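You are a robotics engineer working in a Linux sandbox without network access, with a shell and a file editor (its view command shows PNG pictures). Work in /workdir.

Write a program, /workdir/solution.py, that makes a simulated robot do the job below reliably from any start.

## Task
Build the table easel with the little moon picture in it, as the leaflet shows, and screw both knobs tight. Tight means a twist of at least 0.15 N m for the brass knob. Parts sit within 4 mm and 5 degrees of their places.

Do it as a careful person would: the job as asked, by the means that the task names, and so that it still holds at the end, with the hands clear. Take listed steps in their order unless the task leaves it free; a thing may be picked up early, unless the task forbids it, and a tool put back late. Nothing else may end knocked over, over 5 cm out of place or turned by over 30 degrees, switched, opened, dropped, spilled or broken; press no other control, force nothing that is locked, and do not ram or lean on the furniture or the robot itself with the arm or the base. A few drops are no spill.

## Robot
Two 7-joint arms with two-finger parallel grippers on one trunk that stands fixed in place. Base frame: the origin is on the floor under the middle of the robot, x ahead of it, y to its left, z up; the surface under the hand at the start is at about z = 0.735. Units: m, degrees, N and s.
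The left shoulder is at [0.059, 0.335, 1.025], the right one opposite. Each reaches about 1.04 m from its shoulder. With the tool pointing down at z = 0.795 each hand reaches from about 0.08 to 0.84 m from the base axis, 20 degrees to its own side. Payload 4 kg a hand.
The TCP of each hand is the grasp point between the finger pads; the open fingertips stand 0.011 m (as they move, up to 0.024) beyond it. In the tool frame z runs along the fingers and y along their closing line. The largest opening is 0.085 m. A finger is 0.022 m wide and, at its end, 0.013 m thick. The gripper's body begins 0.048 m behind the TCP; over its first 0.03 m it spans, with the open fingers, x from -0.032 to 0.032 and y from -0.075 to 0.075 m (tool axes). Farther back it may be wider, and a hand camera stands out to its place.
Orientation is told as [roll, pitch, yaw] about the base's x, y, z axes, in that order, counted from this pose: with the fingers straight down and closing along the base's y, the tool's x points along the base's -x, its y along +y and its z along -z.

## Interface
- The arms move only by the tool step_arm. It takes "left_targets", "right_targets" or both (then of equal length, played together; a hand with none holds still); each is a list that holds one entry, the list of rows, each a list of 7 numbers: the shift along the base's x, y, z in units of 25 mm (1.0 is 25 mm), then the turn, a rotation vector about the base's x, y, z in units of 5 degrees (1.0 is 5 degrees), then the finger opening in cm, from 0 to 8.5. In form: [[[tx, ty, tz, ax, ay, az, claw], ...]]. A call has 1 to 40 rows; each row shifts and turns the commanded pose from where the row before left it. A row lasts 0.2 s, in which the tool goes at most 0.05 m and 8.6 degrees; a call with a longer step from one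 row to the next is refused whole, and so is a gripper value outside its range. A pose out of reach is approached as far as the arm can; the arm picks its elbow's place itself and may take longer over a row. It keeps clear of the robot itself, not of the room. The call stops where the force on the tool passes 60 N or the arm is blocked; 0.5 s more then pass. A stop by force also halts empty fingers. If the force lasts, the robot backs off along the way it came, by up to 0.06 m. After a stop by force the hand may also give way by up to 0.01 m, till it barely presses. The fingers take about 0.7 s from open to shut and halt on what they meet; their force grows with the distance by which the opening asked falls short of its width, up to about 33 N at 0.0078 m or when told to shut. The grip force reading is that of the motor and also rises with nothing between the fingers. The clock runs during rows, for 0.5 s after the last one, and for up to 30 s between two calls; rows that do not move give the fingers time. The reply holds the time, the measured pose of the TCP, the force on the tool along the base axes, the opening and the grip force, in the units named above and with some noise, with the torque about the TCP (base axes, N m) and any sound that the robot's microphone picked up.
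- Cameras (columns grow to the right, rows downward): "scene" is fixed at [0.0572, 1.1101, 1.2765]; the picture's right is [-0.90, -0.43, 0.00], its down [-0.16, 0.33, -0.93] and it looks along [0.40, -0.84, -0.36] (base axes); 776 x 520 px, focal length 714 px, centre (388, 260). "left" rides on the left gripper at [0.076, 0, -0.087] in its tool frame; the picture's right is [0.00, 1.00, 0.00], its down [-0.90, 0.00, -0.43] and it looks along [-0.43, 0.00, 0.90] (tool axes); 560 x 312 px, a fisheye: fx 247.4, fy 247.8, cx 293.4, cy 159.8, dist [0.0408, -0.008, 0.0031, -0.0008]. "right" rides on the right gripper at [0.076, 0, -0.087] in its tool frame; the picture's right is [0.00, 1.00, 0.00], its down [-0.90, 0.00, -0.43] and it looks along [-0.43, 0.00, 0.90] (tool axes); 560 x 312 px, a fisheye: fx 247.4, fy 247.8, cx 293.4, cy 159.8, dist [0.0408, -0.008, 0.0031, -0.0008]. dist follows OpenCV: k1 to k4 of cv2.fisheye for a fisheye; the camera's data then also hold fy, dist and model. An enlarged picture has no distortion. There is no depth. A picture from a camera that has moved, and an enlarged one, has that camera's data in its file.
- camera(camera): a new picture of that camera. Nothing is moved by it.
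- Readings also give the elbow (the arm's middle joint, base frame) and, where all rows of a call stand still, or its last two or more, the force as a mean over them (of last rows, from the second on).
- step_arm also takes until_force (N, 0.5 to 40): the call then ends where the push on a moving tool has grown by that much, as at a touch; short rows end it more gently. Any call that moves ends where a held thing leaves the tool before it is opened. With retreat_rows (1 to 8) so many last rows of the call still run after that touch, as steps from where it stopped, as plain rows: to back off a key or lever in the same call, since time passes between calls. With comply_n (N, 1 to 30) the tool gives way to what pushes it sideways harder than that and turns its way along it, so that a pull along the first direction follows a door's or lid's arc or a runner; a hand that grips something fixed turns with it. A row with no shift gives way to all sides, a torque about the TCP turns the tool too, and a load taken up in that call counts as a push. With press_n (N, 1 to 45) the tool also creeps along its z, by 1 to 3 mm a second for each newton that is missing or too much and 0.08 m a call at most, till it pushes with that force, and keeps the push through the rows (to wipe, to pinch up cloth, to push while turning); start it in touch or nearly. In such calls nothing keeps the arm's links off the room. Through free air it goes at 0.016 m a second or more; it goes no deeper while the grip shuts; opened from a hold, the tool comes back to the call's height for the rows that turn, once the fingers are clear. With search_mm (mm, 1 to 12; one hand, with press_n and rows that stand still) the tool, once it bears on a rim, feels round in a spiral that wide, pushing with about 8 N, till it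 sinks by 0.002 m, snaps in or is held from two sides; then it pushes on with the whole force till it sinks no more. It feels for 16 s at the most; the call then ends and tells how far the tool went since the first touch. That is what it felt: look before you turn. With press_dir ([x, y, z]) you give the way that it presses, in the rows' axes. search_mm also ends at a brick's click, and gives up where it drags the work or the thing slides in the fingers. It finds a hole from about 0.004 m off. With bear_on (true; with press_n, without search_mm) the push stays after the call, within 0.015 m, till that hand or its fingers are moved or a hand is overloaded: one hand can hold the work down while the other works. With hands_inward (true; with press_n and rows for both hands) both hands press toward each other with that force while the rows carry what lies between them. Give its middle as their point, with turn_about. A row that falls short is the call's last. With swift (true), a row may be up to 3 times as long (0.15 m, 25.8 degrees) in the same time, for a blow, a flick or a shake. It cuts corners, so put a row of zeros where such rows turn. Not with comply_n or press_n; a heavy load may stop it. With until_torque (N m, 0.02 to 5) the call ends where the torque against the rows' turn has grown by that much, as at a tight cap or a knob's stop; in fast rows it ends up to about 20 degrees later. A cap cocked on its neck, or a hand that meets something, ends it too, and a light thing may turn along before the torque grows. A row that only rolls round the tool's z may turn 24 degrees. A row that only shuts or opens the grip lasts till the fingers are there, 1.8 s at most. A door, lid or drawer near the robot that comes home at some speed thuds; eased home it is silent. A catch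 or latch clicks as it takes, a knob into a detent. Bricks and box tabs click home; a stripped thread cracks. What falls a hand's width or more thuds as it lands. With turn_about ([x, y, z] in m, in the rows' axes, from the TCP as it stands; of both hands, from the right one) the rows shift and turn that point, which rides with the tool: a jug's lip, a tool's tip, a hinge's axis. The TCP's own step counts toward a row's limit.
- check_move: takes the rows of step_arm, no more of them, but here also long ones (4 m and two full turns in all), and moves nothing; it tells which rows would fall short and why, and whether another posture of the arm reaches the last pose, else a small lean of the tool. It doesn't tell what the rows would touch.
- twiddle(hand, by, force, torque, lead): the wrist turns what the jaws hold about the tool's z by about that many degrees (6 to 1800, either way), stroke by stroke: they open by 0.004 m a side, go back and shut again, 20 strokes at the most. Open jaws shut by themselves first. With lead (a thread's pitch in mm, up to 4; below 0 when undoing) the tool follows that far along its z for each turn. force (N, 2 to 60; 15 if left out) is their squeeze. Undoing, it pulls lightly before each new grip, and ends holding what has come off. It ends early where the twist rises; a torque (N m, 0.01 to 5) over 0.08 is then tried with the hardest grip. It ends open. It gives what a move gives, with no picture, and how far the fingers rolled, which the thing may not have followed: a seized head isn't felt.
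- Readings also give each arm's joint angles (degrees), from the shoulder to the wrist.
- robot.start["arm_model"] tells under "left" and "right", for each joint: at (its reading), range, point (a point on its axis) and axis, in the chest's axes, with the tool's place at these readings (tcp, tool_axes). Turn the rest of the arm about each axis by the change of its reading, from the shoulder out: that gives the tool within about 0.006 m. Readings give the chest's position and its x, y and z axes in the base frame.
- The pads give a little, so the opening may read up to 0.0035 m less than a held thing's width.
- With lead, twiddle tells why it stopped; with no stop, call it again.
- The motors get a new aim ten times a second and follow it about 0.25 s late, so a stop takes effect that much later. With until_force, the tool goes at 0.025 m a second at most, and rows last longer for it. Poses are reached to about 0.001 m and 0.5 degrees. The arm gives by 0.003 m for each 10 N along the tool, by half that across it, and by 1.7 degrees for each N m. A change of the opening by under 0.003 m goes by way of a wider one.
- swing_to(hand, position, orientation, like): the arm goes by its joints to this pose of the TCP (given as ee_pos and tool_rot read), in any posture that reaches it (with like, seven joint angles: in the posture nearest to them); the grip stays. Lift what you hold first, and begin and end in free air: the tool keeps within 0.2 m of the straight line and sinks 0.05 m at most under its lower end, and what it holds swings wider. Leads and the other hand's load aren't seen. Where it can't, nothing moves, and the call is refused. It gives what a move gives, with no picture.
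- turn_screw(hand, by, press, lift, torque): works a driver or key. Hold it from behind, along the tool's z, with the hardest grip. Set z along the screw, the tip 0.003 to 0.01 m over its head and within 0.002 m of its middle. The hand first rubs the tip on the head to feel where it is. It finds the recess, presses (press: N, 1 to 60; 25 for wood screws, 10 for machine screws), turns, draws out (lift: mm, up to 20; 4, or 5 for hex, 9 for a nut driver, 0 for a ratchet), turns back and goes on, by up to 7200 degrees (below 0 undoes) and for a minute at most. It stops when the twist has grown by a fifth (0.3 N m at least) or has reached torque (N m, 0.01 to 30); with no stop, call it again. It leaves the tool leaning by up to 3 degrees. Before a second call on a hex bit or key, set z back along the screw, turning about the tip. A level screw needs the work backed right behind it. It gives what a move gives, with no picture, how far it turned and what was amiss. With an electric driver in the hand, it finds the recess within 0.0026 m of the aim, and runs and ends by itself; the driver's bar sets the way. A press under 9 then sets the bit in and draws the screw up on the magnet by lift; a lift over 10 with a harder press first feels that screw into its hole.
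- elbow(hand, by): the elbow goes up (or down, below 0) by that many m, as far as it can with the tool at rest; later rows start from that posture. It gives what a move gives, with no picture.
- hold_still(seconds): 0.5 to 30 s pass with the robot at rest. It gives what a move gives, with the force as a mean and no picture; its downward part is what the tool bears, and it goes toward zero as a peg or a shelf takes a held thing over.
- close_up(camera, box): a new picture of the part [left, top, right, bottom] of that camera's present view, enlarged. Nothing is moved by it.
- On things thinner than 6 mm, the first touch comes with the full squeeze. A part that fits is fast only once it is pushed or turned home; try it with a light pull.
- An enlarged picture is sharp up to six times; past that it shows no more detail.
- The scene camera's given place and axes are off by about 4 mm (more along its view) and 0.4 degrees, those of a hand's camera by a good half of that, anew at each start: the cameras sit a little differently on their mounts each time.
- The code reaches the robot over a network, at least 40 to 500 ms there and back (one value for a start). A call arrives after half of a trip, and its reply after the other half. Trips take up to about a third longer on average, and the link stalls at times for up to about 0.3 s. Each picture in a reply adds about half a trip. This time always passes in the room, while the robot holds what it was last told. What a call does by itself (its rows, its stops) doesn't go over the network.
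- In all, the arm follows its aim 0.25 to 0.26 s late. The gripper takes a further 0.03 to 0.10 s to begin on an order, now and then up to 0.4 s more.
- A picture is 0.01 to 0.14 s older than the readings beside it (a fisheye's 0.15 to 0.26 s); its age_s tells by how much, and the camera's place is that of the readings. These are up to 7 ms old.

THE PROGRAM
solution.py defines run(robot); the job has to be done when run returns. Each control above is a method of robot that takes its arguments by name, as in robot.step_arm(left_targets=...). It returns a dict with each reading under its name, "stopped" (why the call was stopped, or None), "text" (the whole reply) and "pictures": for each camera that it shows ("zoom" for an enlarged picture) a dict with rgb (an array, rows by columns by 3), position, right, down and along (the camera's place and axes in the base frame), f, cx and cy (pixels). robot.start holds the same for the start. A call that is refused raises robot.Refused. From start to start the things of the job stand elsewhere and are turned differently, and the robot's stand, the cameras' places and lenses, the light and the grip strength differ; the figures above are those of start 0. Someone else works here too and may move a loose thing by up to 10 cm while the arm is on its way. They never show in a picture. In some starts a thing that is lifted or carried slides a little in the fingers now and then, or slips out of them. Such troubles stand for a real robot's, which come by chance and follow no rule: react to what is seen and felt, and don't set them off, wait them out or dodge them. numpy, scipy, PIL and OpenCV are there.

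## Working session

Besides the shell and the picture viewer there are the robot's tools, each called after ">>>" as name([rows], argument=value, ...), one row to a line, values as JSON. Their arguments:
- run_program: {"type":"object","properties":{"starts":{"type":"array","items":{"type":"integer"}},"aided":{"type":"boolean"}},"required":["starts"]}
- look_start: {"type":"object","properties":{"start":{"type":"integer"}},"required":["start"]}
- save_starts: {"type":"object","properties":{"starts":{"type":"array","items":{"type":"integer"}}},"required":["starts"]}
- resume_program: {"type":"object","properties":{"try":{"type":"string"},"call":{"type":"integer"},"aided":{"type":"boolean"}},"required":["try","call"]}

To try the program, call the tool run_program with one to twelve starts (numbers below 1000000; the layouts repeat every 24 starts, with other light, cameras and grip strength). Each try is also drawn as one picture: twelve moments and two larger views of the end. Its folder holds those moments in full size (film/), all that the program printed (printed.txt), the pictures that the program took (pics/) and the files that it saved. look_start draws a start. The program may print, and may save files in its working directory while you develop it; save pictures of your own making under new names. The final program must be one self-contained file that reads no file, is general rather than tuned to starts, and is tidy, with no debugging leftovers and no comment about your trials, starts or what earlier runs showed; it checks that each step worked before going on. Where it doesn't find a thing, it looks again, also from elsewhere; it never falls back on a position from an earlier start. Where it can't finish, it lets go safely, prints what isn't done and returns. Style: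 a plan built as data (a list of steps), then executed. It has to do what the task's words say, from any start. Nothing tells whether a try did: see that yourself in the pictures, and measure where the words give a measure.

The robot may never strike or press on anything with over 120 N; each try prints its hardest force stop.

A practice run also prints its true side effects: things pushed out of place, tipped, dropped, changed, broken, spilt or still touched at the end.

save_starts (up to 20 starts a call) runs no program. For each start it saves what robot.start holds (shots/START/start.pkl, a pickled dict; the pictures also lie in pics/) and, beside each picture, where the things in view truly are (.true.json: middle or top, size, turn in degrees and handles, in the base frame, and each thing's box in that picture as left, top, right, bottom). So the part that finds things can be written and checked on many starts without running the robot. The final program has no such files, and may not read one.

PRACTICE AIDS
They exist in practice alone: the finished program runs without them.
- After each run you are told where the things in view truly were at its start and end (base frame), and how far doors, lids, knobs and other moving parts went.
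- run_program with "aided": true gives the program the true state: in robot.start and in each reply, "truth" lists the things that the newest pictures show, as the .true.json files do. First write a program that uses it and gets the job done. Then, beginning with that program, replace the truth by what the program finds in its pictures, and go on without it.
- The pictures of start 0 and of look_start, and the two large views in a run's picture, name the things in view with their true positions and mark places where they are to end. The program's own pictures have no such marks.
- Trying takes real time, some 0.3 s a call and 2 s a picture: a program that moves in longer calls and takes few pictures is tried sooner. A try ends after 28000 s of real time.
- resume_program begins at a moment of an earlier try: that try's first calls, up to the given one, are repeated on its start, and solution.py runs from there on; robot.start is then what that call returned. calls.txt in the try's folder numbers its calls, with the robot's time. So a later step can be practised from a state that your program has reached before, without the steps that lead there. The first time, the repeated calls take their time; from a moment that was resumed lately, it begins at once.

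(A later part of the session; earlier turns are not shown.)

View /tmp/m.png

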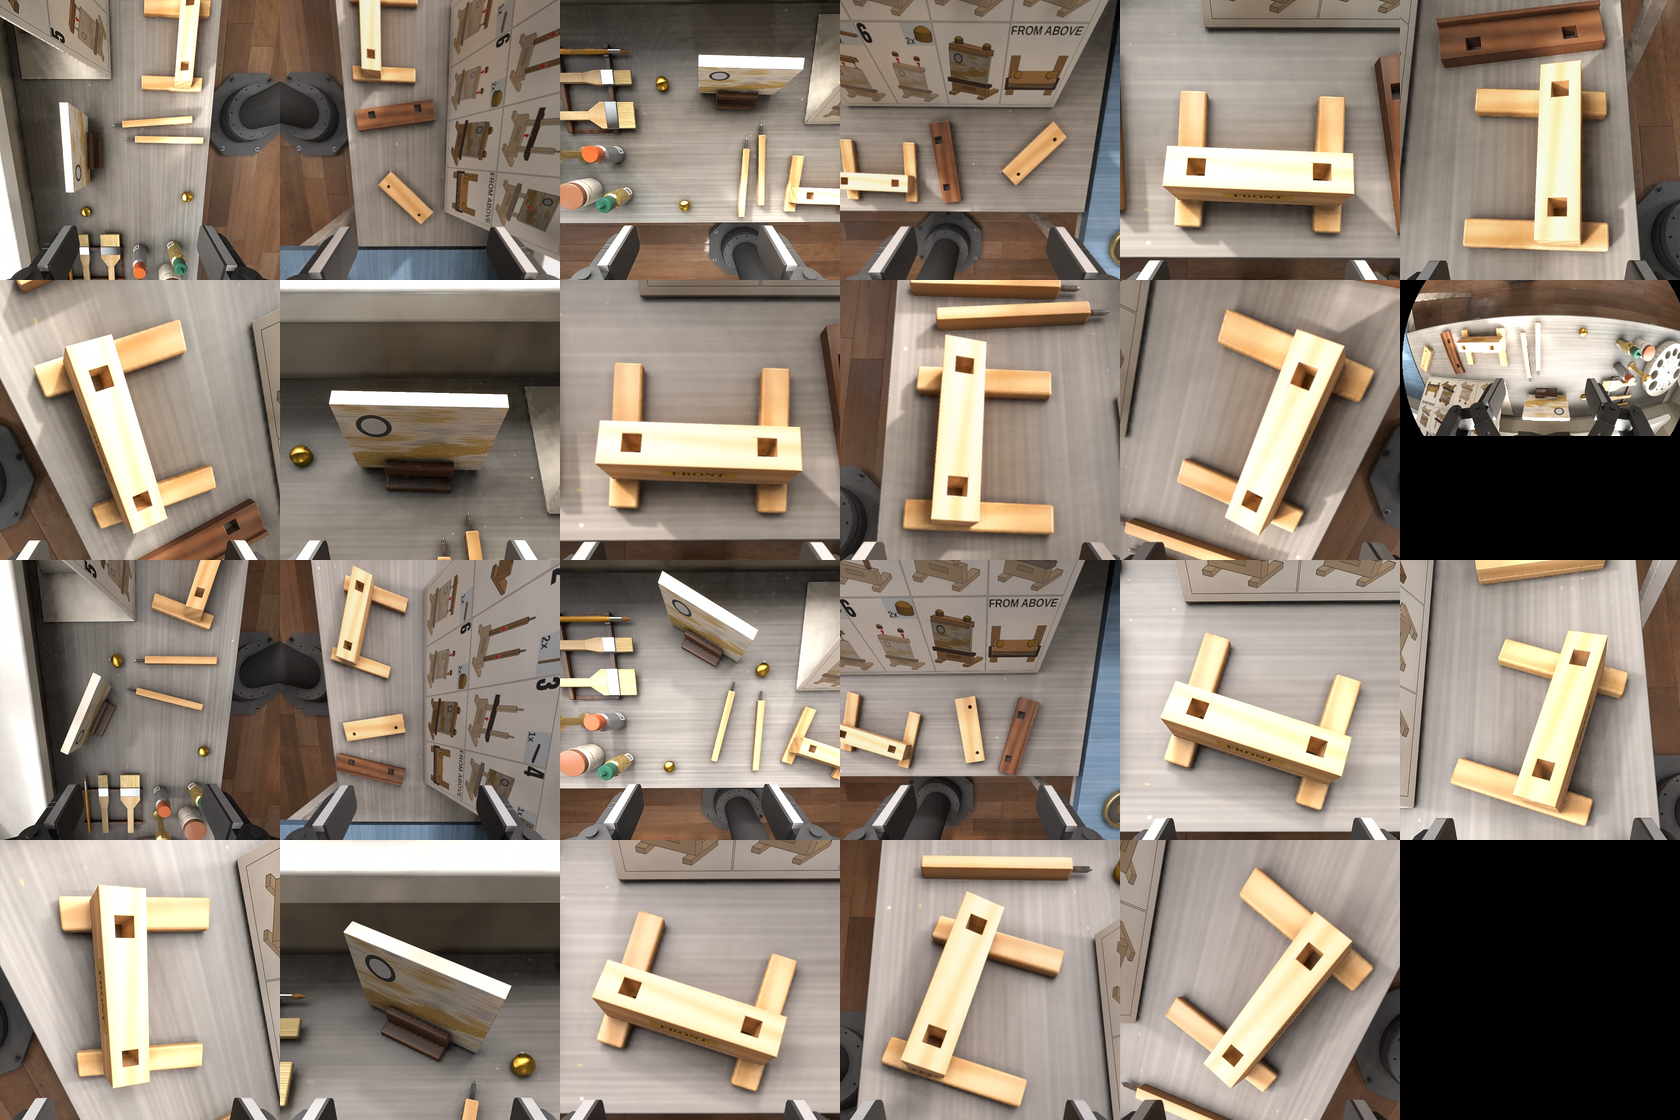

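```bash
cd /workdir; sed -i "s/        for n,g in goals.items(): print(n,r\['clock'\].*//" dev/e5.py; cat src/10_geometry.py src/30_arms.py dev/e5.py > solution.py
```

```text
(no output)
```

>>> run_program(starts=[1,2,3,4,5,6,11,12,13,15,17,19], aided=true)

```text
start 1: the program ran to its end; ended at 40 s after 21 calls; force stops 0; side effects: none; picture: runs/009_start1/film.png
truly, at the start (base frame, m): easel base middle [0.403, -0.025, 0.761], turned 71.0 degrees; easel mast middle [0.443, 0.101, 0.742], turned -92.0 degrees; easel mast middle [0.471, 0.151, 0.742], turned -92.0 degrees; easel ledge middle [0.424, -0.192, 0.744], turned -19.0 degrees; easel top bar middle [0.409, -0.34, 0.744], turned -32.0 degrees; little moon picture middle [0.657, 0.184, 0.798], turned -102.0 degrees; brass knob middle [0.511, 0.314, 0.744], turned 115.0 degrees; brass knob middle [0.37, 0.206, 0.744], turned 175.0 degrees; leaflet middle [0.627, -0.2, 0.868], turned -90.0 degrees; picture holder middle [0.657, 0.184, 0.75], turned -102.0 degrees; sealed silver metallic bottle middle [0.47, 0.42, 0.786], turned -90.0 degrees; sealed gold glitter bottle middle [0.38, 0.41, 0.793], turned -90.0 degrees; wide chip brush middle [0.547, 0.451, 0.751], turned 0.0 degrees; caddy handle middle [0.47, 0.49, 0.791], turned 90.0 degrees; narrow chip brush middle [0.615, 0.451, 0.751], turned 0.0 degrees; brush rest middle [0.595, 0.461, 0.743], turned -90.0 degrees
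truly, at the end (base frame, m): easel base middle [0.403, -0.025, 0.761], turned 71.0 degrees; easel mast middle [0.443, 0.101, 0.742], turned -92.0 degrees; easel mast middle [0.471, 0.151, 0.742], turned -92.0 degrees; easel ledge middle [0.424, -0.192, 0.744], turned -19.0 degrees; easel top bar middle [0.409, -0.34, 0.744], turned -32.0 degrees; little moon picture middle [0.657, 0.184, 0.798], turned -102.0 degrees; brass knob middle [0.511, 0.314, 0.744], turned 115.0 degrees; brass knob middle [0.37, 0.206, 0.744], turned 175.0 degrees; sealed gold glitter bottle middle [0.38, 0.41, 0.793], turned -90.0 degrees; sealed silver metallic bottle middle [0.47, 0.42, 0.786], turned -90.0 degrees; caddy handle middle [0.47, 0.49, 0.791], turned 90.0 degrees; leaflet middle [0.627, -0.2, 0.868], turned -90.0 degrees; sealed base coat jar middle [0.39, 0.49, 0.772], turned -90.0 degrees; wide chip brush middle [0.547, 0.451, 0.751], turned 0.0 degrees; picture holder middle [0.657, 0.184, 0.75], turned -102.0 degrees; narrow chip brush middle [0.615, 0.451, 0.751], turned 0.0 degrees
no path left

start 2: the program ran to its end; ended at 39 s after 21 calls; force stops 0; side effects: none; picture: runs/009_start2/film.png
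truly, at the start (base frame, m): easel base middle [0.658, 0.024, 0.761], turned 150.0 degrees; easel mast middle [0.756, 0.15, 0.742], turned -87.0 degrees; easel mast middle [0.746, 0.195, 0.742], turned -84.0 degrees; easel ledge middle [0.661, -0.121, 0.744], turned -3.0 degrees; easel top bar middle [0.68, -0.27, 0.744], turned 157.0 degrees; little moon picture middle [0.913, 0.173, 0.798], turned -96.0 degrees; brass knob middle [0.645, 0.351, 0.744], turned -135.0 degrees; brass knob middle [0.616, 0.277, 0.744], turned -123.0 degrees; sealed gold glitter bottle middle [0.63, 0.46, 0.793], turned -90.0 degrees; sealed silver metallic bottle middle [0.72, 0.47, 0.786], turned -90.0 degrees; sealed base coat jar middle [0.64, 0.54, 0.772], turned -90.0 degrees; caddy handle middle [0.72, 0.54, 0.791], turned 90.0 degrees; wide chip brush middle [0.797, 0.501, 0.751], turned 0.0 degrees
truly, at the end (base frame, m): easel base middle [0.658, 0.024, 0.761], turned 150.0 degrees; easel mast middle [0.756, 0.15, 0.742], turned -87.0 degrees; easel mast middle [0.746, 0.195, 0.742], turned -84.0 degrees; easel ledge middle [0.661, -0.121, 0.744], turned -3.0 degrees; easel top bar middle [0.68, -0.27, 0.744], turned 157.0 degrees; little moon picture middle [0.913, 0.173, 0.798], turned -96.0 degrees; brass knob middle [0.645, 0.351, 0.744], turned -135.0 degrees; brass knob middle [0.616, 0.277, 0.744], turned -123.0 degrees; sealed gold glitter bottle middle [0.63, 0.46, 0.793], turned -90.0 degrees; sealed silver metallic bottle middle [0.72, 0.47, 0.786], turned -90.0 degrees; caddy handle middle [0.72, 0.54, 0.791], turned 90.0 degrees; leaflet middle [0.877, -0.15, 0.868], turned -90.0 degrees; picture holder middle [0.913, 0.173, 0.75], turned -96.0 degrees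; sealed base coat jar middle [0.64, 0.54, 0.772], turned -90.0 degrees; wide chip brush middle [0.797, 0.501, 0.751], turned 0.0 degrees; narrow chip brush middle [0.865, 0.501, 0.751], turned 0.0 degrees

start 3: the program ran to its end; ended at 39 s after 21 calls; force stops 0; side effects: none; picture: runs/009_start3/film.png
truly, at the start (base frame, m): easel base middle [0.518, -0.025, 0.761], turned 90.0 degrees; easel mast middle [0.516, 0.101, 0.742], turned -96.0 degrees; easel mast middle [0.556, 0.149, 0.742], turned -85.0 degrees; easel ledge middle [0.518, -0.234, 0.744], turned -9.0 degrees; easel top bar middle [0.505, -0.319, 0.744], turned 170.0 degrees; little moon picture middle [0.733, 0.178, 0.798], turned -84.0 degrees; brass knob middle [0.487, 0.28, 0.744], turned 75.0 degrees; brass knob middle [0.577, 0.207, 0.744], turned -175.0 degrees; sealed gold glitter bottle middle [0.48, 0.41, 0.793], turned -90.0 degrees; sealed silver metallic bottle middle [0.57, 0.42, 0.786], turned -90.0 degrees; caddy handle middle [0.57, 0.49, 0.791], turned 90.0 degrees; sealed base coat jar middle [0.49, 0.49, 0.772], turned -90.0 degrees; wide chip brush middle [0.647, 0.451, 0.751], turned 0.0 degrees; picture holder middle [0.733, 0.178, 0.75], turned -84.0 degrees; leaflet middle [0.727, -0.2, 0.868], turned -90.0 degrees; narrow chip brush middle [0.715, 0.451, 0.751], turned 0.0 degrees
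truly, at the end (base frame, m): easel base middle [0.518, -0.025, 0.761], turned 90.0 degrees; easel mast middle [0.516, 0.101, 0.742], turned -96.0 degrees; easel mast middle [0.556, 0.149, 0.742], turned -85.0 degrees; easel ledge middle [0.518, -0.234, 0.744], turned -9.0 degrees; easel top bar middle [0.505, -0.319, 0.744], turned 170.0 degrees; little moon picture middle [0.733, 0.178, 0.798], turned -84.0 degrees; brass knob middle [0.487, 0.28, 0.744], turned 75.0 degrees; brass knob middle [0.577, 0.207, 0.744], turned -175.0 degrees; sealed gold glitter bottle middle [0.48, 0.41, 0.793], turned -90.0 degrees; sealed silver metallic bottle middle [0.57, 0.42, 0.786], turned -90.0 degrees; leaflet middle [0.727, -0.2, 0.868], turned -90.0 degrees; caddy handle middle [0.57, 0.49, 0.791], turned 90.0 degrees; picture holder middle [0.733, 0.178, 0.75], turned -84.0 degrees; wide chip brush middle [0.647, 0.451, 0.751], turned 0.0 degrees; sealed base coat jar middle [0.49, 0.49, 0.772], turned -90.0 degrees; narrow chip brush middle [0.715, 0.451, 0.751], turned 0.0 degrees
no path left

start 4: the program ran to its end; ended at 36 s after 21 calls; force stops 0; side effects: none; picture: runs/009_start4/film.png
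truly, at the start (base frame, m): easel base middle [0.582, -0.068, 0.761], turned -1.0 degrees; easel mast middle [0.591, 0.037, 0.742], turned -82.0 degrees; easel mast middle [0.58, 0.089, 0.742], turned -93.0 degrees; easel ledge middle [0.559, -0.188, 0.744], turned -6.0 degrees; easel top bar middle [0.573, -0.422, 0.744], turned 37.0 degrees; little moon picture middle [0.758, 0.088, 0.798], turned -102.0 degrees; brass knob middle [0.643, 0.191, 0.744], turned -143.0 degrees; brass knob middle [0.744, 0.228, 0.744], turned -174.0 degrees; leaflet middle [0.777, -0.25, 0.868], turned -90.0 degrees; sealed gold glitter bottle middle [0.53, 0.36, 0.793], turned -90.0 degrees; sealed silver metallic bottle middle [0.62, 0.37, 0.786], turned -90.0 degrees
truly, at the end (base frame, m): easel base middle [0.582, -0.068, 0.761], turned -1.0 degrees; easel mast middle [0.591, 0.037, 0.742], turned -82.0 degrees; easel mast middle [0.58, 0.089, 0.742], turned -93.0 degrees; easel ledge middle [0.559, -0.188, 0.744], turned -6.0 degrees; easel top bar middle [0.573, -0.422, 0.744], turned 37.0 degrees; little moon picture middle [0.758, 0.088, 0.798], turned -102.0 degrees; brass knob middle [0.643, 0.191, 0.744], turned -143.0 degrees; brass knob middle [0.744, 0.228, 0.744], turned -174.0 degrees; picture holder middle [0.758, 0.088, 0.75], turned -102.0 degrees; sealed silver metallic bottle middle [0.62, 0.37, 0.786], turned -90.0 degrees; sealed gold glitter bottle middle [0.53, 0.36, 0.793], turned -90.0 degrees; leaflet middle [0.777, -0.25, 0.868], turned -90.0 degrees; caddy handle middle [0.62, 0.44, 0.791], turned 90.0 degrees; wide chip brush middle [0.697, 0.401, 0.751], turned 0.0 degrees; sealed base coat jar middle [0.54, 0.44, 0.772], turned -90.0 degrees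; narrow chip brush middle [0.765, 0.401, 0.751], turned 0.0 degrees

start 5: the program ran to its end; ended at 42 s after 21 calls; force stops 0; side effects: none; picture: runs/009_start5/film.png
truly, at the start (base frame, m): easel base middle [0.625, 0.119, 0.761], turned -94.0 degrees; easel mast middle [0.662, 0.245, 0.742], turned -85.0 degrees; easel mast middle [0.641, 0.301, 0.742], turned -96.0 degrees; easel ledge middle [0.582, -0.067, 0.744], turned -90.0 degrees; easel top bar middle [0.654, -0.141, 0.744], turned -99.0 degrees; little moon picture middle [0.828, 0.333, 0.798], turned -65.0 degrees; brass knob middle [0.514, 0.167, 0.744], turned 64.0 degrees; brass knob middle [0.568, 0.358, 0.744], turned 80.0 degrees; sealed gold glitter bottle middle [0.58, 0.56, 0.793], turned -90.0 degrees; sealed silver metallic bottle middle [0.67, 0.57, 0.786], turned -90.0 degrees; caddy handle middle [0.67, 0.64, 0.791], turned 90.0 degrees; sealed base coat jar middle [0.59, 0.64, 0.772], turned -90.0 degrees; wide chip brush middle [0.747, 0.601, 0.751], turned 0.0 degrees; picture holder middle [0.828, 0.333, 0.75], turned -65.0 degrees; narrow chip brush middle [0.815, 0.601, 0.751], turned 0.0 degrees; brush rest middle [0.795, 0.611, 0.743], turned -90.0 degrees
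truly, at the end (base frame, m): easel base middle [0.625, 0.119, 0.761], turned -94.0 degrees; easel mast middle [0.662, 0.245, 0.742], turned -85.0 degrees; easel mast middle [0.641, 0.301, 0.742], turned -96.0 degrees; easel ledge middle [0.582, -0.067, 0.744], turned -90.0 degrees; easel top bar middle [0.654, -0.141, 0.744], turned -99.0 degrees; little moon picture middle [0.828, 0.333, 0.798], turned -65.0 degrees; brass knob middle [0.514, 0.167, 0.744], turned 64.0 degrees; brass knob middle [0.568, 0.358, 0.744], turned 80.0 degrees; leaflet middle [0.812, -0.007, 0.868], turned -91.0 degrees; sealed gold glitter bottle middle [0.58, 0.56, 0.793], turned -90.0 degrees; sealed silver metallic bottle middle [0.67, 0.57, 0.786], turned -90.0 degrees; picture holder middle [0.828, 0.333, 0.75], turned -65.0 degrees; caddy handle middle [0.67, 0.64, 0.791], turned 90.0 degrees; wide chip brush middle [0.747, 0.601, 0.751], turned 0.0 degrees; sealed base coat jar middle [0.59, 0.64, 0.772], turned -90.0 degrees; narrow chip brush middle [0.815, 0.601, 0.751], turned 0.0 degrees
truly, parts that move: right window handle turns from 0 (shut) to 90 (open) degrees: 0 at the start, 0 to 0 on the way, 0 at the end; left window handle turns from 0 (shut) to 90 (open) degrees: 0 at the start, 0 to 0 on the way, 0 at the end

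start 6: the program ran to its end; ended at 34 s after 21 calls; force stops 0; side effects: none; picture: runs/009_start6/film.png
truly, at the start (base frame, m): easel base middle [0.667, 0.03, 0.761], turned -91.0 degrees; easel mast middle [0.666, 0.168, 0.742], turned -78.0 degrees; easel mast middle [0.694, 0.252, 0.742], turned -72.0 degrees; easel ledge middle [0.668, -0.107, 0.744], turned -179.0 degrees; easel top bar middle [0.648, -0.215, 0.744], turned 131.0 degrees; little moon picture middle [0.869, 0.269, 0.798], turned -64.0 degrees; brass knob middle [0.727, 0.384, 0.744], turned -94.0 degrees; brass knob middle [0.815, 0.157, 0.744], turned 129.0 degrees; sealed gold glitter bottle middle [0.63, 0.51, 0.793], turned -90.0 degrees; sealed silver metallic bottle middle [0.72, 0.52, 0.786], turned -90.0 degrees; sealed base coat jar middle [0.64, 0.59, 0.772], turned -90.0 degrees; caddy handle middle [0.72, 0.59, 0.791], turned 90.0 degrees; leaflet middle [0.877, -0.1, 0.868], turned -90.0 degrees; wide chip brush middle [0.797, 0.551, 0.751], turned 0.0 degrees
truly, at the end (base frame, m): easel base middle [0.667, 0.03, 0.761], turned -91.0 degrees; easel mast middle [0.666, 0.168, 0.742], turned -78.0 degrees; easel mast middle [0.694, 0.252, 0.742], turned -72.0 degrees; easel ledge middle [0.668, -0.107, 0.744], turned -179.0 degrees; easel top bar middle [0.648, -0.215, 0.744], turned 131.0 degrees; little moon picture middle [0.869, 0.269, 0.798], turned -64.0 degrees; brass knob middle [0.727, 0.384, 0.744], turned -94.0 degrees; brass knob middle [0.815, 0.157, 0.744], turned 129.0 degrees; leaflet middle [0.877, -0.1, 0.868], turned -90.0 degrees; sealed gold glitter bottle middle [0.63, 0.51, 0.793], turned -90.0 degrees; sealed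 silver metallic bottle middle [0.72, 0.52, 0.786], turned -90.0 degrees; picture holder middle [0.869, 0.269, 0.75], turned -64.0 degrees; caddy handle middle [0.72, 0.59, 0.791], turned 90.0 degrees; wide chip brush middle [0.797, 0.551, 0.751], turned 0.0 degrees; sealed base coat jar middle [0.64, 0.59, 0.772], turned -90.0 degrees; narrow chip brush middle [0.865, 0.551, 0.751], turned 0.0 degrees
no path left
no path left

start 11: the program ran to its end; ended at 38 s after 21 calls; force stops 0; side effects: none; picture: runs/009_start11/film.png
truly, at the start (base frame, m): easel base middle [0.549, -0.004, 0.761], turned 88.0 degrees; easel mast middle [0.573, 0.15, 0.742], turned -87.0 degrees; easel mast middle [0.603, 0.188, 0.742], turned -92.0 degrees; easel ledge middle [0.578, -0.129, 0.744], turned -4.0 degrees; easel top bar middle [0.517, -0.276, 0.744], turned -86.0 degrees; little moon picture middle [0.748, 0.28, 0.798], turned -69.0 degrees; brass knob middle [0.647, 0.237, 0.744], turned 35.0 degrees; brass knob middle [0.668, 0.096, 0.744], turned -11.0 degrees; leaflet middle [0.777, -0.15, 0.868], turned -90.0 degrees; sealed gold glitter bottle middle [0.53, 0.46, 0.793], turned -90.0 degrees
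truly, at the end (base frame, m): easel base middle [0.549, -0.004, 0.761], turned 88.0 degrees; easel mast middle [0.573, 0.15, 0.742], turned -87.0 degrees; easel mast middle [0.603, 0.188, 0.742], turned -92.0 degrees; easel ledge middle [0.578, -0.129, 0.744], turned -4.0 degrees; easel top bar middle [0.517, -0.276, 0.744], turned -86.0 degrees; little moon picture middle [0.748, 0.28, 0.798], turned -69.0 degrees; brass knob middle [0.647, 0.237, 0.744], turned 35.0 degrees; brass knob middle [0.668, 0.096, 0.744], turned -11.0 degrees; sealed gold glitter bottle middle [0.53, 0.46, 0.793], turned -90.0 degrees; sealed silver metallic bottle middle [0.62, 0.47, 0.786], turned -90.0 degrees; leaflet middle [0.777, -0.15, 0.868], turned -90.0 degrees; picture holder middle [0.748, 0.28, 0.75], turned -69.0 degrees; caddy handle middle [0.62, 0.54, 0.791], turned 90.0 degrees; sealed base coat jar middle [0.54, 0.54, 0.772], turned -90.0 degrees; wide chip brush middle [0.697, 0.501, 0.751], turned 0.0 degrees; narrow chip brush middle [0.765, 0.501, 0.751], turned 0.0 degrees
no path left

start 12: the program ran to its end; ended at 40 s after 21 calls; force stops 0; side effects: none; picture: runs/009_start12/film.png
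truly, at the start (base frame, m): easel base middle [0.582, 0.013, 0.761], turned -87.0 degrees; easel mast middle [0.567, 0.131, 0.742], turned -83.0 degrees; easel mast middle [0.624, 0.177, 0.742], turned -91.0 degrees; easel ledge middle [0.569, -0.151, 0.744], turned 0.0 degrees; easel top bar middle [0.576, -0.263, 0.744], turned -172.0 degrees; little moon picture middle [0.726, 0.301, 0.798], turned -72.0 degrees; brass knob middle [0.474, -0.009, 0.744], turned -117.0 degrees; brass knob middle [0.736, 0.101, 0.744], turned -21.0 degrees; leaflet middle [0.777, -0.15, 0.868], turned -90.0 degrees; picture holder middle [0.726, 0.301, 0.75], turned -72.0 degrees; sealed gold glitter bottle middle [0.53, 0.46, 0.793], turned -90.0 degrees; sealed silver metallic bottle middle [0.62, 0.47, 0.786], turned -90.0 degrees; round mirror bezel middle [0.37, -0.585, 0.742], turned 90.0 degrees
truly, at the end (base frame, m): easel base middle [0.582, 0.013, 0.761], turned -87.0 degrees; easel mast middle [0.567, 0.131, 0.742], turned -83.0 degrees; easel mast middle [0.624, 0.177, 0.742], turned -91.0 degrees; easel ledge middle [0.569, -0.151, 0.744], turned 0.0 degrees; easel top bar middle [0.576, -0.263, 0.744], turned -172.0 degrees; little moon picture middle [0.726, 0.301, 0.798], turned -72.0 degrees; brass knob middle [0.474, -0.009, 0.744], turned -117.0 degrees; brass knob middle [0.736, 0.101, 0.744], turned -21.0 degrees; sealed gold glitter bottle middle [0.53, 0.46, 0.793], turned -90.0 degrees; sealed silver metallic bottle middle [0.62, 0.47, 0.786], turned -90.0 degrees; leaflet middle [0.777, -0.15, 0.868], turned -90.0 degrees; picture holder middle [0.726, 0.301, 0.75], turned -72.0 degrees; caddy handle middle [0.62, 0.54, 0.791], turned 90.0 degrees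; wide chip brush middle [0.697, 0.501, 0.751], turned 0.0 degrees; sealed base coat jar middle [0.54, 0.54, 0.772], turned -90.0 degrees; narrow chip brush middle [0.765, 0.501, 0.751], turned 0.0 degrees
no path left

start 13: the program ran to its end; ended at 45 s after 21 calls; force stops 0; side effects: none; picture: runs/009_start13/film.png
truly, at the start (base frame, m): easel base middle [0.565, -0.099, 0.761], turned -93.0 degrees; easel mast middle [0.58, 0.056, 0.742], turned -91.0 degrees; easel mast middle [0.59, 0.095, 0.742], turned -90.0 degrees; easel ledge middle [0.508, -0.295, 0.744], turned -98.0 degrees; easel top bar middle [0.609, -0.374, 0.744], turned -79.0 degrees; little moon picture middle [0.758, 0.172, 0.798], turned -101.0 degrees; brass knob middle [0.611, 0.134, 0.744], turned -8.0 degrees; brass knob middle [0.642, 0.188, 0.744], turned 150.0 degrees; sealed gold glitter bottle middle [0.53, 0.36, 0.793], turned -90.0 degrees; leaflet middle [0.769, -0.193, 0.868], turned -90.0 degrees; sealed silver metallic bottle middle [0.62, 0.37, 0.786], turned -90.0 degrees; sealed base coat jar middle [0.54, 0.44, 0.772], turned -90.0 degrees; caddy handle middle [0.62, 0.44, 0.791], turned 90.0 degrees
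truly, at the end (base frame, m): easel base middle [0.565, -0.099, 0.761], turned -93.0 degrees; easel mast middle [0.58, 0.056, 0.742], turned -91.0 degrees; easel mast middle [0.59, 0.095, 0.742], turned -90.0 degrees; easel ledge middle [0.508, -0.295, 0.744], turned -98.0 degrees; easel top bar middle [0.609, -0.374, 0.744], turned -79.0 degrees; little moon picture middle [0.758, 0.172, 0.798], turned -101.0 degrees; brass knob middle [0.611, 0.134, 0.744], turned -8.0 degrees; brass knob middle [0.642, 0.188, 0.744], turned 150.0 degrees; leaflet middle [0.769, -0.193, 0.868], turned -90.0 degrees; sealed gold glitter bottle middle [0.53, 0.36, 0.793], turned -90.0 degrees; sealed silver metallic bottle middle [0.62, 0.37, 0.786], turned -90.0 degrees; picture holder middle [0.758, 0.172, 0.75], turned -101.0 degrees; caddy handle middle [0.62, 0.44, 0.791], turned 90.0 degrees; wide chip brush middle [0.697, 0.401, 0.751], turned 0.0 degrees; sealed base coat jar middle [0.54, 0.44, 0.772], turned -90.0 degrees; narrow chip brush middle [0.765, 0.401, 0.751], turned 0.0 degrees
no path left

start 15: the program ran to its end; ended at 43 s after 21 calls; force stops 0; side effects: none; picture: runs/009_start15/film.png
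truly, at the start (base frame, m): easel base middle [0.579, 0.029, 0.761], turned -90.0 degrees; easel mast middle [0.59, 0.147, 0.742], turned -92.0 degrees; easel mast middle [0.561, 0.193, 0.742], turned -92.0 degrees; easel ledge middle [0.558, -0.132, 0.744], turned 173.0 degrees; easel top bar middle [0.571, -0.327, 0.744], turned -110.0 degrees; little moon picture middle [0.739, 0.196, 0.798], turned -89.0 degrees; brass knob middle [0.81, 0.146, 0.744], turned 154.0 degrees; brass knob middle [0.576, 0.241, 0.744], turned 104.0 degrees; leaflet middle [0.772, -0.163, 0.868], turned -88.0 degrees; sealed gold glitter bottle middle [0.53, 0.46, 0.793], turned -90.0 degrees; picture holder middle [0.739, 0.196, 0.75], turned -89.0 degrees
truly, at the end (base frame, m): easel base middle [0.579, 0.029, 0.761], turned -90.0 degrees; easel mast middle [0.59, 0.147, 0.742], turned -92.0 degrees; easel mast middle [0.561, 0.193, 0.742], turned -92.0 degrees; easel ledge middle [0.558, -0.132, 0.744], turned 173.0 degrees; easel top bar middle [0.571, -0.327, 0.744], turned -110.0 degrees; little moon picture middle [0.739, 0.196, 0.798], turned -89.0 degrees; brass knob middle [0.81, 0.146, 0.744], turned 154.0 degrees; brass knob middle [0.576, 0.241, 0.744], turned 104.0 degrees; picture holder middle [0.739, 0.196, 0.75], turned -89.0 degrees; sealed gold glitter bottle middle [0.53, 0.46, 0.793], turned -90.0 degrees; sealed silver metallic bottle middle [0.62, 0.47, 0.786], turned -90.0 degrees; leaflet middle [0.772, -0.163, 0.868], turned -88.0 degrees; caddy handle middle [0.62, 0.54, 0.791], turned 90.0 degrees; wide chip brush middle [0.697, 0.501, 0.751], turned 0.0 degrees; sealed base coat jar middle [0.54, 0.54, 0.772], turned -90.0 degrees; narrow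 chip brush middle [0.765, 0.501, 0.751], turned 0.0 degrees
no path left

start 17: the program ran to its end; ended at 38 s after 21 calls; force stops 0; side effects: none; picture: runs/009_start17/film.png
truly, at the start (base frame, m): easel base middle [0.458, -0.047, 0.761], turned -166.0 degrees; easel mast middle [0.489, 0.071, 0.742], turned -86.0 degrees; easel mast middle [0.538, 0.143, 0.742], turned -92.0 degrees; easel ledge middle [0.465, -0.188, 0.744], turned -3.0 degrees; easel top bar middle [0.457, -0.348, 0.744], turned 0.0 degrees; little moon picture middle [0.705, 0.119, 0.798], turned -100.0 degrees; brass knob middle [0.457, 0.217, 0.744], turned 110.0 degrees; brass knob middle [0.52, 0.241, 0.744], turned 132.0 degrees; leaflet middle [0.677, -0.2, 0.868], turned -90.0 degrees; sealed gold glitter bottle middle [0.43, 0.41, 0.793], turned -90.0 degrees; sealed silver metallic bottle middle [0.52, 0.42, 0.786], turned -90.0 degrees; picture holder middle [0.705, 0.119, 0.75], turned -100.0 degrees; caddy handle middle [0.52, 0.49, 0.791], turned 90.0 degrees; sealed base coat jar middle [0.44, 0.49, 0.772], turned -90.0 degrees; wide chip brush middle [0.597, 0.451, 0.751], turned 0.0 degrees
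truly, at the end (base frame, m): easel base middle [0.458, -0.047, 0.761], turned -166.0 degrees; easel mast middle [0.489, 0.071, 0.742], turned -86.0 degrees; easel mast middle [0.538, 0.143, 0.742], turned -92.0 degrees; easel ledge middle [0.465, -0.188, 0.744], turned -3.0 degrees; easel top bar middle [0.457, -0.348, 0.744], turned 0.0 degrees; little moon picture middle [0.705, 0.119, 0.798], turned -100.0 degrees; brass knob middle [0.457, 0.217, 0.744], turned 110.0 degrees; brass knob middle [0.52, 0.241, 0.744], turned 132.0 degrees; sealed gold glitter bottle middle [0.43, 0.41, 0.793], turned -90.0 degrees; sealed silver metallic bottle middle [0.52, 0.42, 0.786], turned -90.0 degrees; leaflet middle [0.677, -0.2, 0.868], turned -90.0 degrees; picture holder middle [0.705, 0.119, 0.75], turned -100.0 degrees; caddy handle middle [0.52, 0.49, 0.791], turned 90.0 degrees; wide chip brush middle [0.597, 0.451, 0.751], turned 0.0 degrees; sealed base coat jar middle [0.44, 0.49, 0.772], turned -90.0 degrees; narrow chip brush middle [0.665, 0.451, 0.751], turned 0.0 degrees
no path left

start 19: the program ran to its end; ended at 37 s after 21 calls; force stops 0; side effects: none; picture: runs/009_start19/film.png
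truly, at the start (base frame, m): easel base middle [0.612, -0.065, 0.761], turned -79.0 degrees; easel mast middle [0.627, 0.078, 0.742], turned -71.0 degrees; easel mast middle [0.614, 0.14, 0.742], turned -91.0 degrees; easel ledge middle [0.63, -0.192, 0.744], turned 0.0 degrees; easel top bar middle [0.622, -0.318, 0.744], turned -42.0 degrees; little moon picture middle [0.734, 0.268, 0.798], turned -117.0 degrees; brass knob middle [0.631, 0.248, 0.744], turned 94.0 degrees; brass knob middle [0.633, 0.192, 0.744], turned -117.0 degrees; sealed gold glitter bottle middle [0.58, 0.41, 0.793], turned -90.0 degrees; sealed silver metallic bottle middle [0.67, 0.42, 0.786], turned -90.0 degrees; leaflet middle [0.827, -0.2, 0.868], turned -90.0 degrees; picture holder middle [0.734, 0.268, 0.75], turned -117.0 degrees; sealed base coat jar middle [0.59, 0.49, 0.772], turned -90.0 degrees; caddy handle middle [0.67, 0.49, 0.791], turned 90.0 degrees; wide chip brush middle [0.747, 0.451, 0.751], turned 0.0 degrees
truly, at the end (base frame, m): easel base middle [0.612, -0.065, 0.761], turned -79.0 degrees; easel mast middle [0.627, 0.078, 0.742], turned -71.0 degrees; easel mast middle [0.614, 0.14, 0.742], turned -91.0 degrees; easel ledge middle [0.63, -0.192, 0.744], turned 0.0 degrees; easel top bar middle [0.622, -0.318, 0.744], turned -42.0 degrees; little moon picture middle [0.734, 0.268, 0.798], turned -117.0 degrees; brass knob middle [0.631, 0.248, 0.744], turned 94.0 degrees; brass knob middle [0.633, 0.192, 0.744], turned -117.0 degrees; leaflet middle [0.827, -0.2, 0.868], turned -90.0 degrees; picture holder middle [0.734, 0.268, 0.75], turned -117.0 degrees; sealed gold glitter bottle middle [0.58, 0.41, 0.793], turned -90.0 degrees; sealed silver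 metallic bottle middle [0.67, 0.42, 0.786], turned -90.0 degrees; caddy handle middle [0.67, 0.49, 0.791], turned 90.0 degrees; wide chip brush middle [0.747, 0.451, 0.751], turned 0.0 degrees; sealed base coat jar middle [0.59, 0.49, 0.772], turned -90.0 degrees; narrow chip brush middle [0.815, 0.451, 0.751], turned 0.0 degrees
no path left
```

```bash
cd /workdir; ls -l --time-style=full-iso runs/009*/printed.txt runs/009*/solution.py | awk '{print $7,$9}' | sort | cut -c1-8,19-;  python3 dev/mont.py /tmp/m.png 6 0.5 0 $(for d in runs/009*; do ls $d/pics/*zoom.png | sed -n '3p;4p'; done)
```

```text
10:12:05 runs/009_start15/solution.py
10:12:06 runs/009_start2/solution.py
10:12:07 runs/009_start19/solution.py
10:12:08 runs/009_start2/printed.txt
10:12:09 runs/009_start4/solution.py
10:12:10 runs/009_start4/printed.txt
10:12:42 runs/009_start3/solution.py
10:12:45 runs/009_start1/solution.py
10:12:46 runs/009_start11/solution.py
10:12:47 runs/009_start17/solution.py
10:12:47 runs/009_start15/printed.txt
10:12:48 runs/009_start19/printed.txt
10:13:21 runs/009_start12/solution.py
10:13:23 runs/009_start5/solution.py
10:13:24 runs/009_start5/printed.txt
10:13:24 runs/009_start13/solution.py
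10:13:25 runs/009_start6/solution.py
10:13:25 runs/009_start3/printed.txt
10:13:29 runs/009_start11/printed.txt
10:13:30 runs/009_start1/printed.txt
10:13:30 runs/009_start17/printed.txt
10:13:54 runs/009_start6/printed.txt
10:14:01 runs/009_start12/printed.txt
10:14:04 runs/009_start13/printed.txt
```

View /tmp/m.png

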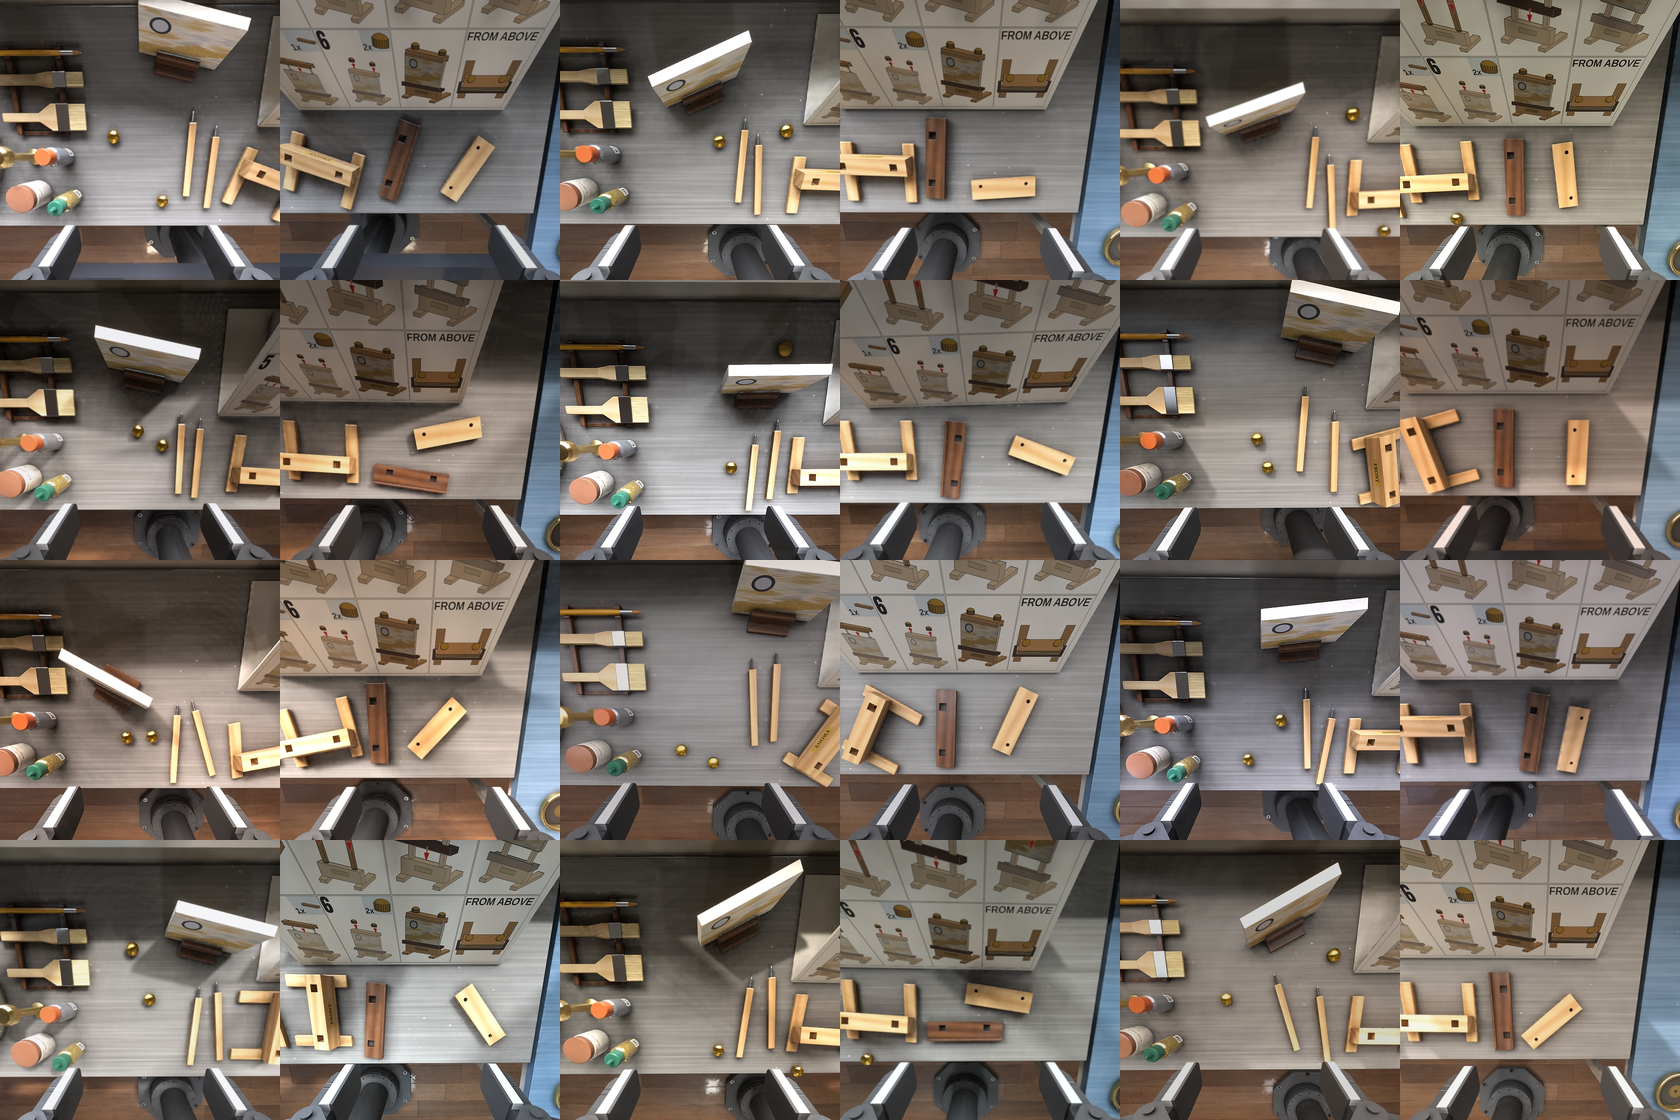

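```bash
cd /workdir; cat > /tmp/lf.py <<'EOF'
import sys,glob; sys.path.insert(0,'dev')
from meas import *
L=[V(z) for z in pickle.load(open('runs/003_start0/log.pkl','rb'))]
p=pickle.load(open('dev/p1.pkl','rb')); cal=np.array([p['right'+k] for k in 'xyzabc'])
def ray(v,u,cal=cal):
    c,R=v.pose(cal); d=R@[(u[0]+.5-v.cx)/v.f,(u[1]+.5-v.cy)/v.f,1]; return c,d/np.linalg.norm(d)
def tri(rs):
    A=sum(np.eye(3)-np.outer(d,d) for c,d in rs);b=sum((np.eye(3)-np.outer(d,d))@c for c,d in rs); return np.linalg.solve(A,b)
def px(x,y): return (559-(x%728)/1.3,559-(y%728)/1.3)
# panel corners seen in two views
for a,b in(((0,(98,457)),(1,(81,921+0))),((0,(369,457)),(1,(357,917))),((2,(1099,440)),(3,(1085,922))),((2,(1372,440)),(3,(1364,922)))):
    print(np.round(tri([ray(L[i],px(*u)) for i,u in(a,b)]),4))
for i,u in((1,(75,1281)),(3,(1373,1285))):
    c,d=ray(L[i],px(*u)); print('foot',np.round(c+d*(0.736-c[2])/d[2],4))
for lean in(26,27,28,30):
  n=np.array([np.cos(np.radians(lean)),0,-np.sin(np.radians(lean))]); up=np.array([np.sin(np.radians(lean)),0,np.cos(np.radians(lean))]); o=np.array([0.681,-0.1,0.736]); out=[]
  for i,u in((0,(98,457)),(1,(81,921)),(1,(98,1262)),(0,(300,7)),(0,(300,97)),(0,(369,300)),(2,(1099,300)),(2,(822,440))):
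    c,d=ray(L[i],px(*u)); P=c+d*((o-c)@n)/(d@n)-o; out.append((round(P[1]*1e3),round(P@up*1e3)))
  print(lean,out)
log,truth=pickle.load(open('runs/008_start7/log.pkl','rb')); W=[V(z) for z in log]; z6=np.zeros(6)
for name,ua,ub in(('sill top front',(0,(47,280)),(7,(280,14))),('sill bottom front',(0,(60,280)),(7,(280,84)))):
    A=[];B=[]
    for i,u in(ua,ub):
        c,d=ray(W[i],u,z6); n=np.array([d[2],-d[0]]);A.append(n);B.append(n@c[[0,2]])
    print(name,np.linalg.solve(A,B))
for i in(0,7):
    im=W[i].z['rgb'].mean(2); pr=im[270:290,:110].mean(0) if i==0 else im[:200,270:290].mean(1); print(i,pr[::3].round().astype(int))
EOF
python3 /tmp/lf.py
```

```text
[0.7536 0.1028 0.8565]
[0.7521 0.0009 0.8585]
[ 0.7495 -0.2011  0.8599]
[ 0.7507 -0.3015  0.8586]
foot [0.6826 0.1116 0.736 ]
foot [ 0.6827 -0.3118  0.736 ]
26 [(198, 146), (198, 141), (201, 10), (124, 300), (124, 272), (101, 204), (-101, 196), (-3, 145)]
27 [(199, 145), (199, 141), (202, 10), (124, 301), (124, 272), (101, 203), (-101, 195), (-2, 143)]
28 [(200, 144), (200, 141), (202, 9), (124, 302), (125, 273), (101, 202), (-101, 194), (-1, 142)]
30 [(202, 142), (202, 141), (202, 9), (125, 304), (126, 273), (101, 201), (-101, 193), (1, 140)]
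sill top front [0.77745785 0.91529099]
sill bottom front [0.78506269 0.88766986]
0 [153 151 150 150 149 148 137  83  84  84  84  78  61  46  38  28  35  40
  42  44  44  46  46  47  46  48  52  51  51  55  53  55  61  60  62  64
  71]
7 [254 255 255 255 255 254 222 180 137 148 141 145 144 142 142 141 140 140
 139 139 137 137 135 134 132 133 127 106  58  64  67  68  70  70  70  69
  69  67  66  65  65  64  64  64  63  63  62  61  60  59  59  59  58  55
  55  54  52  52  52  52  52  45  33  33  30  31  40]
```

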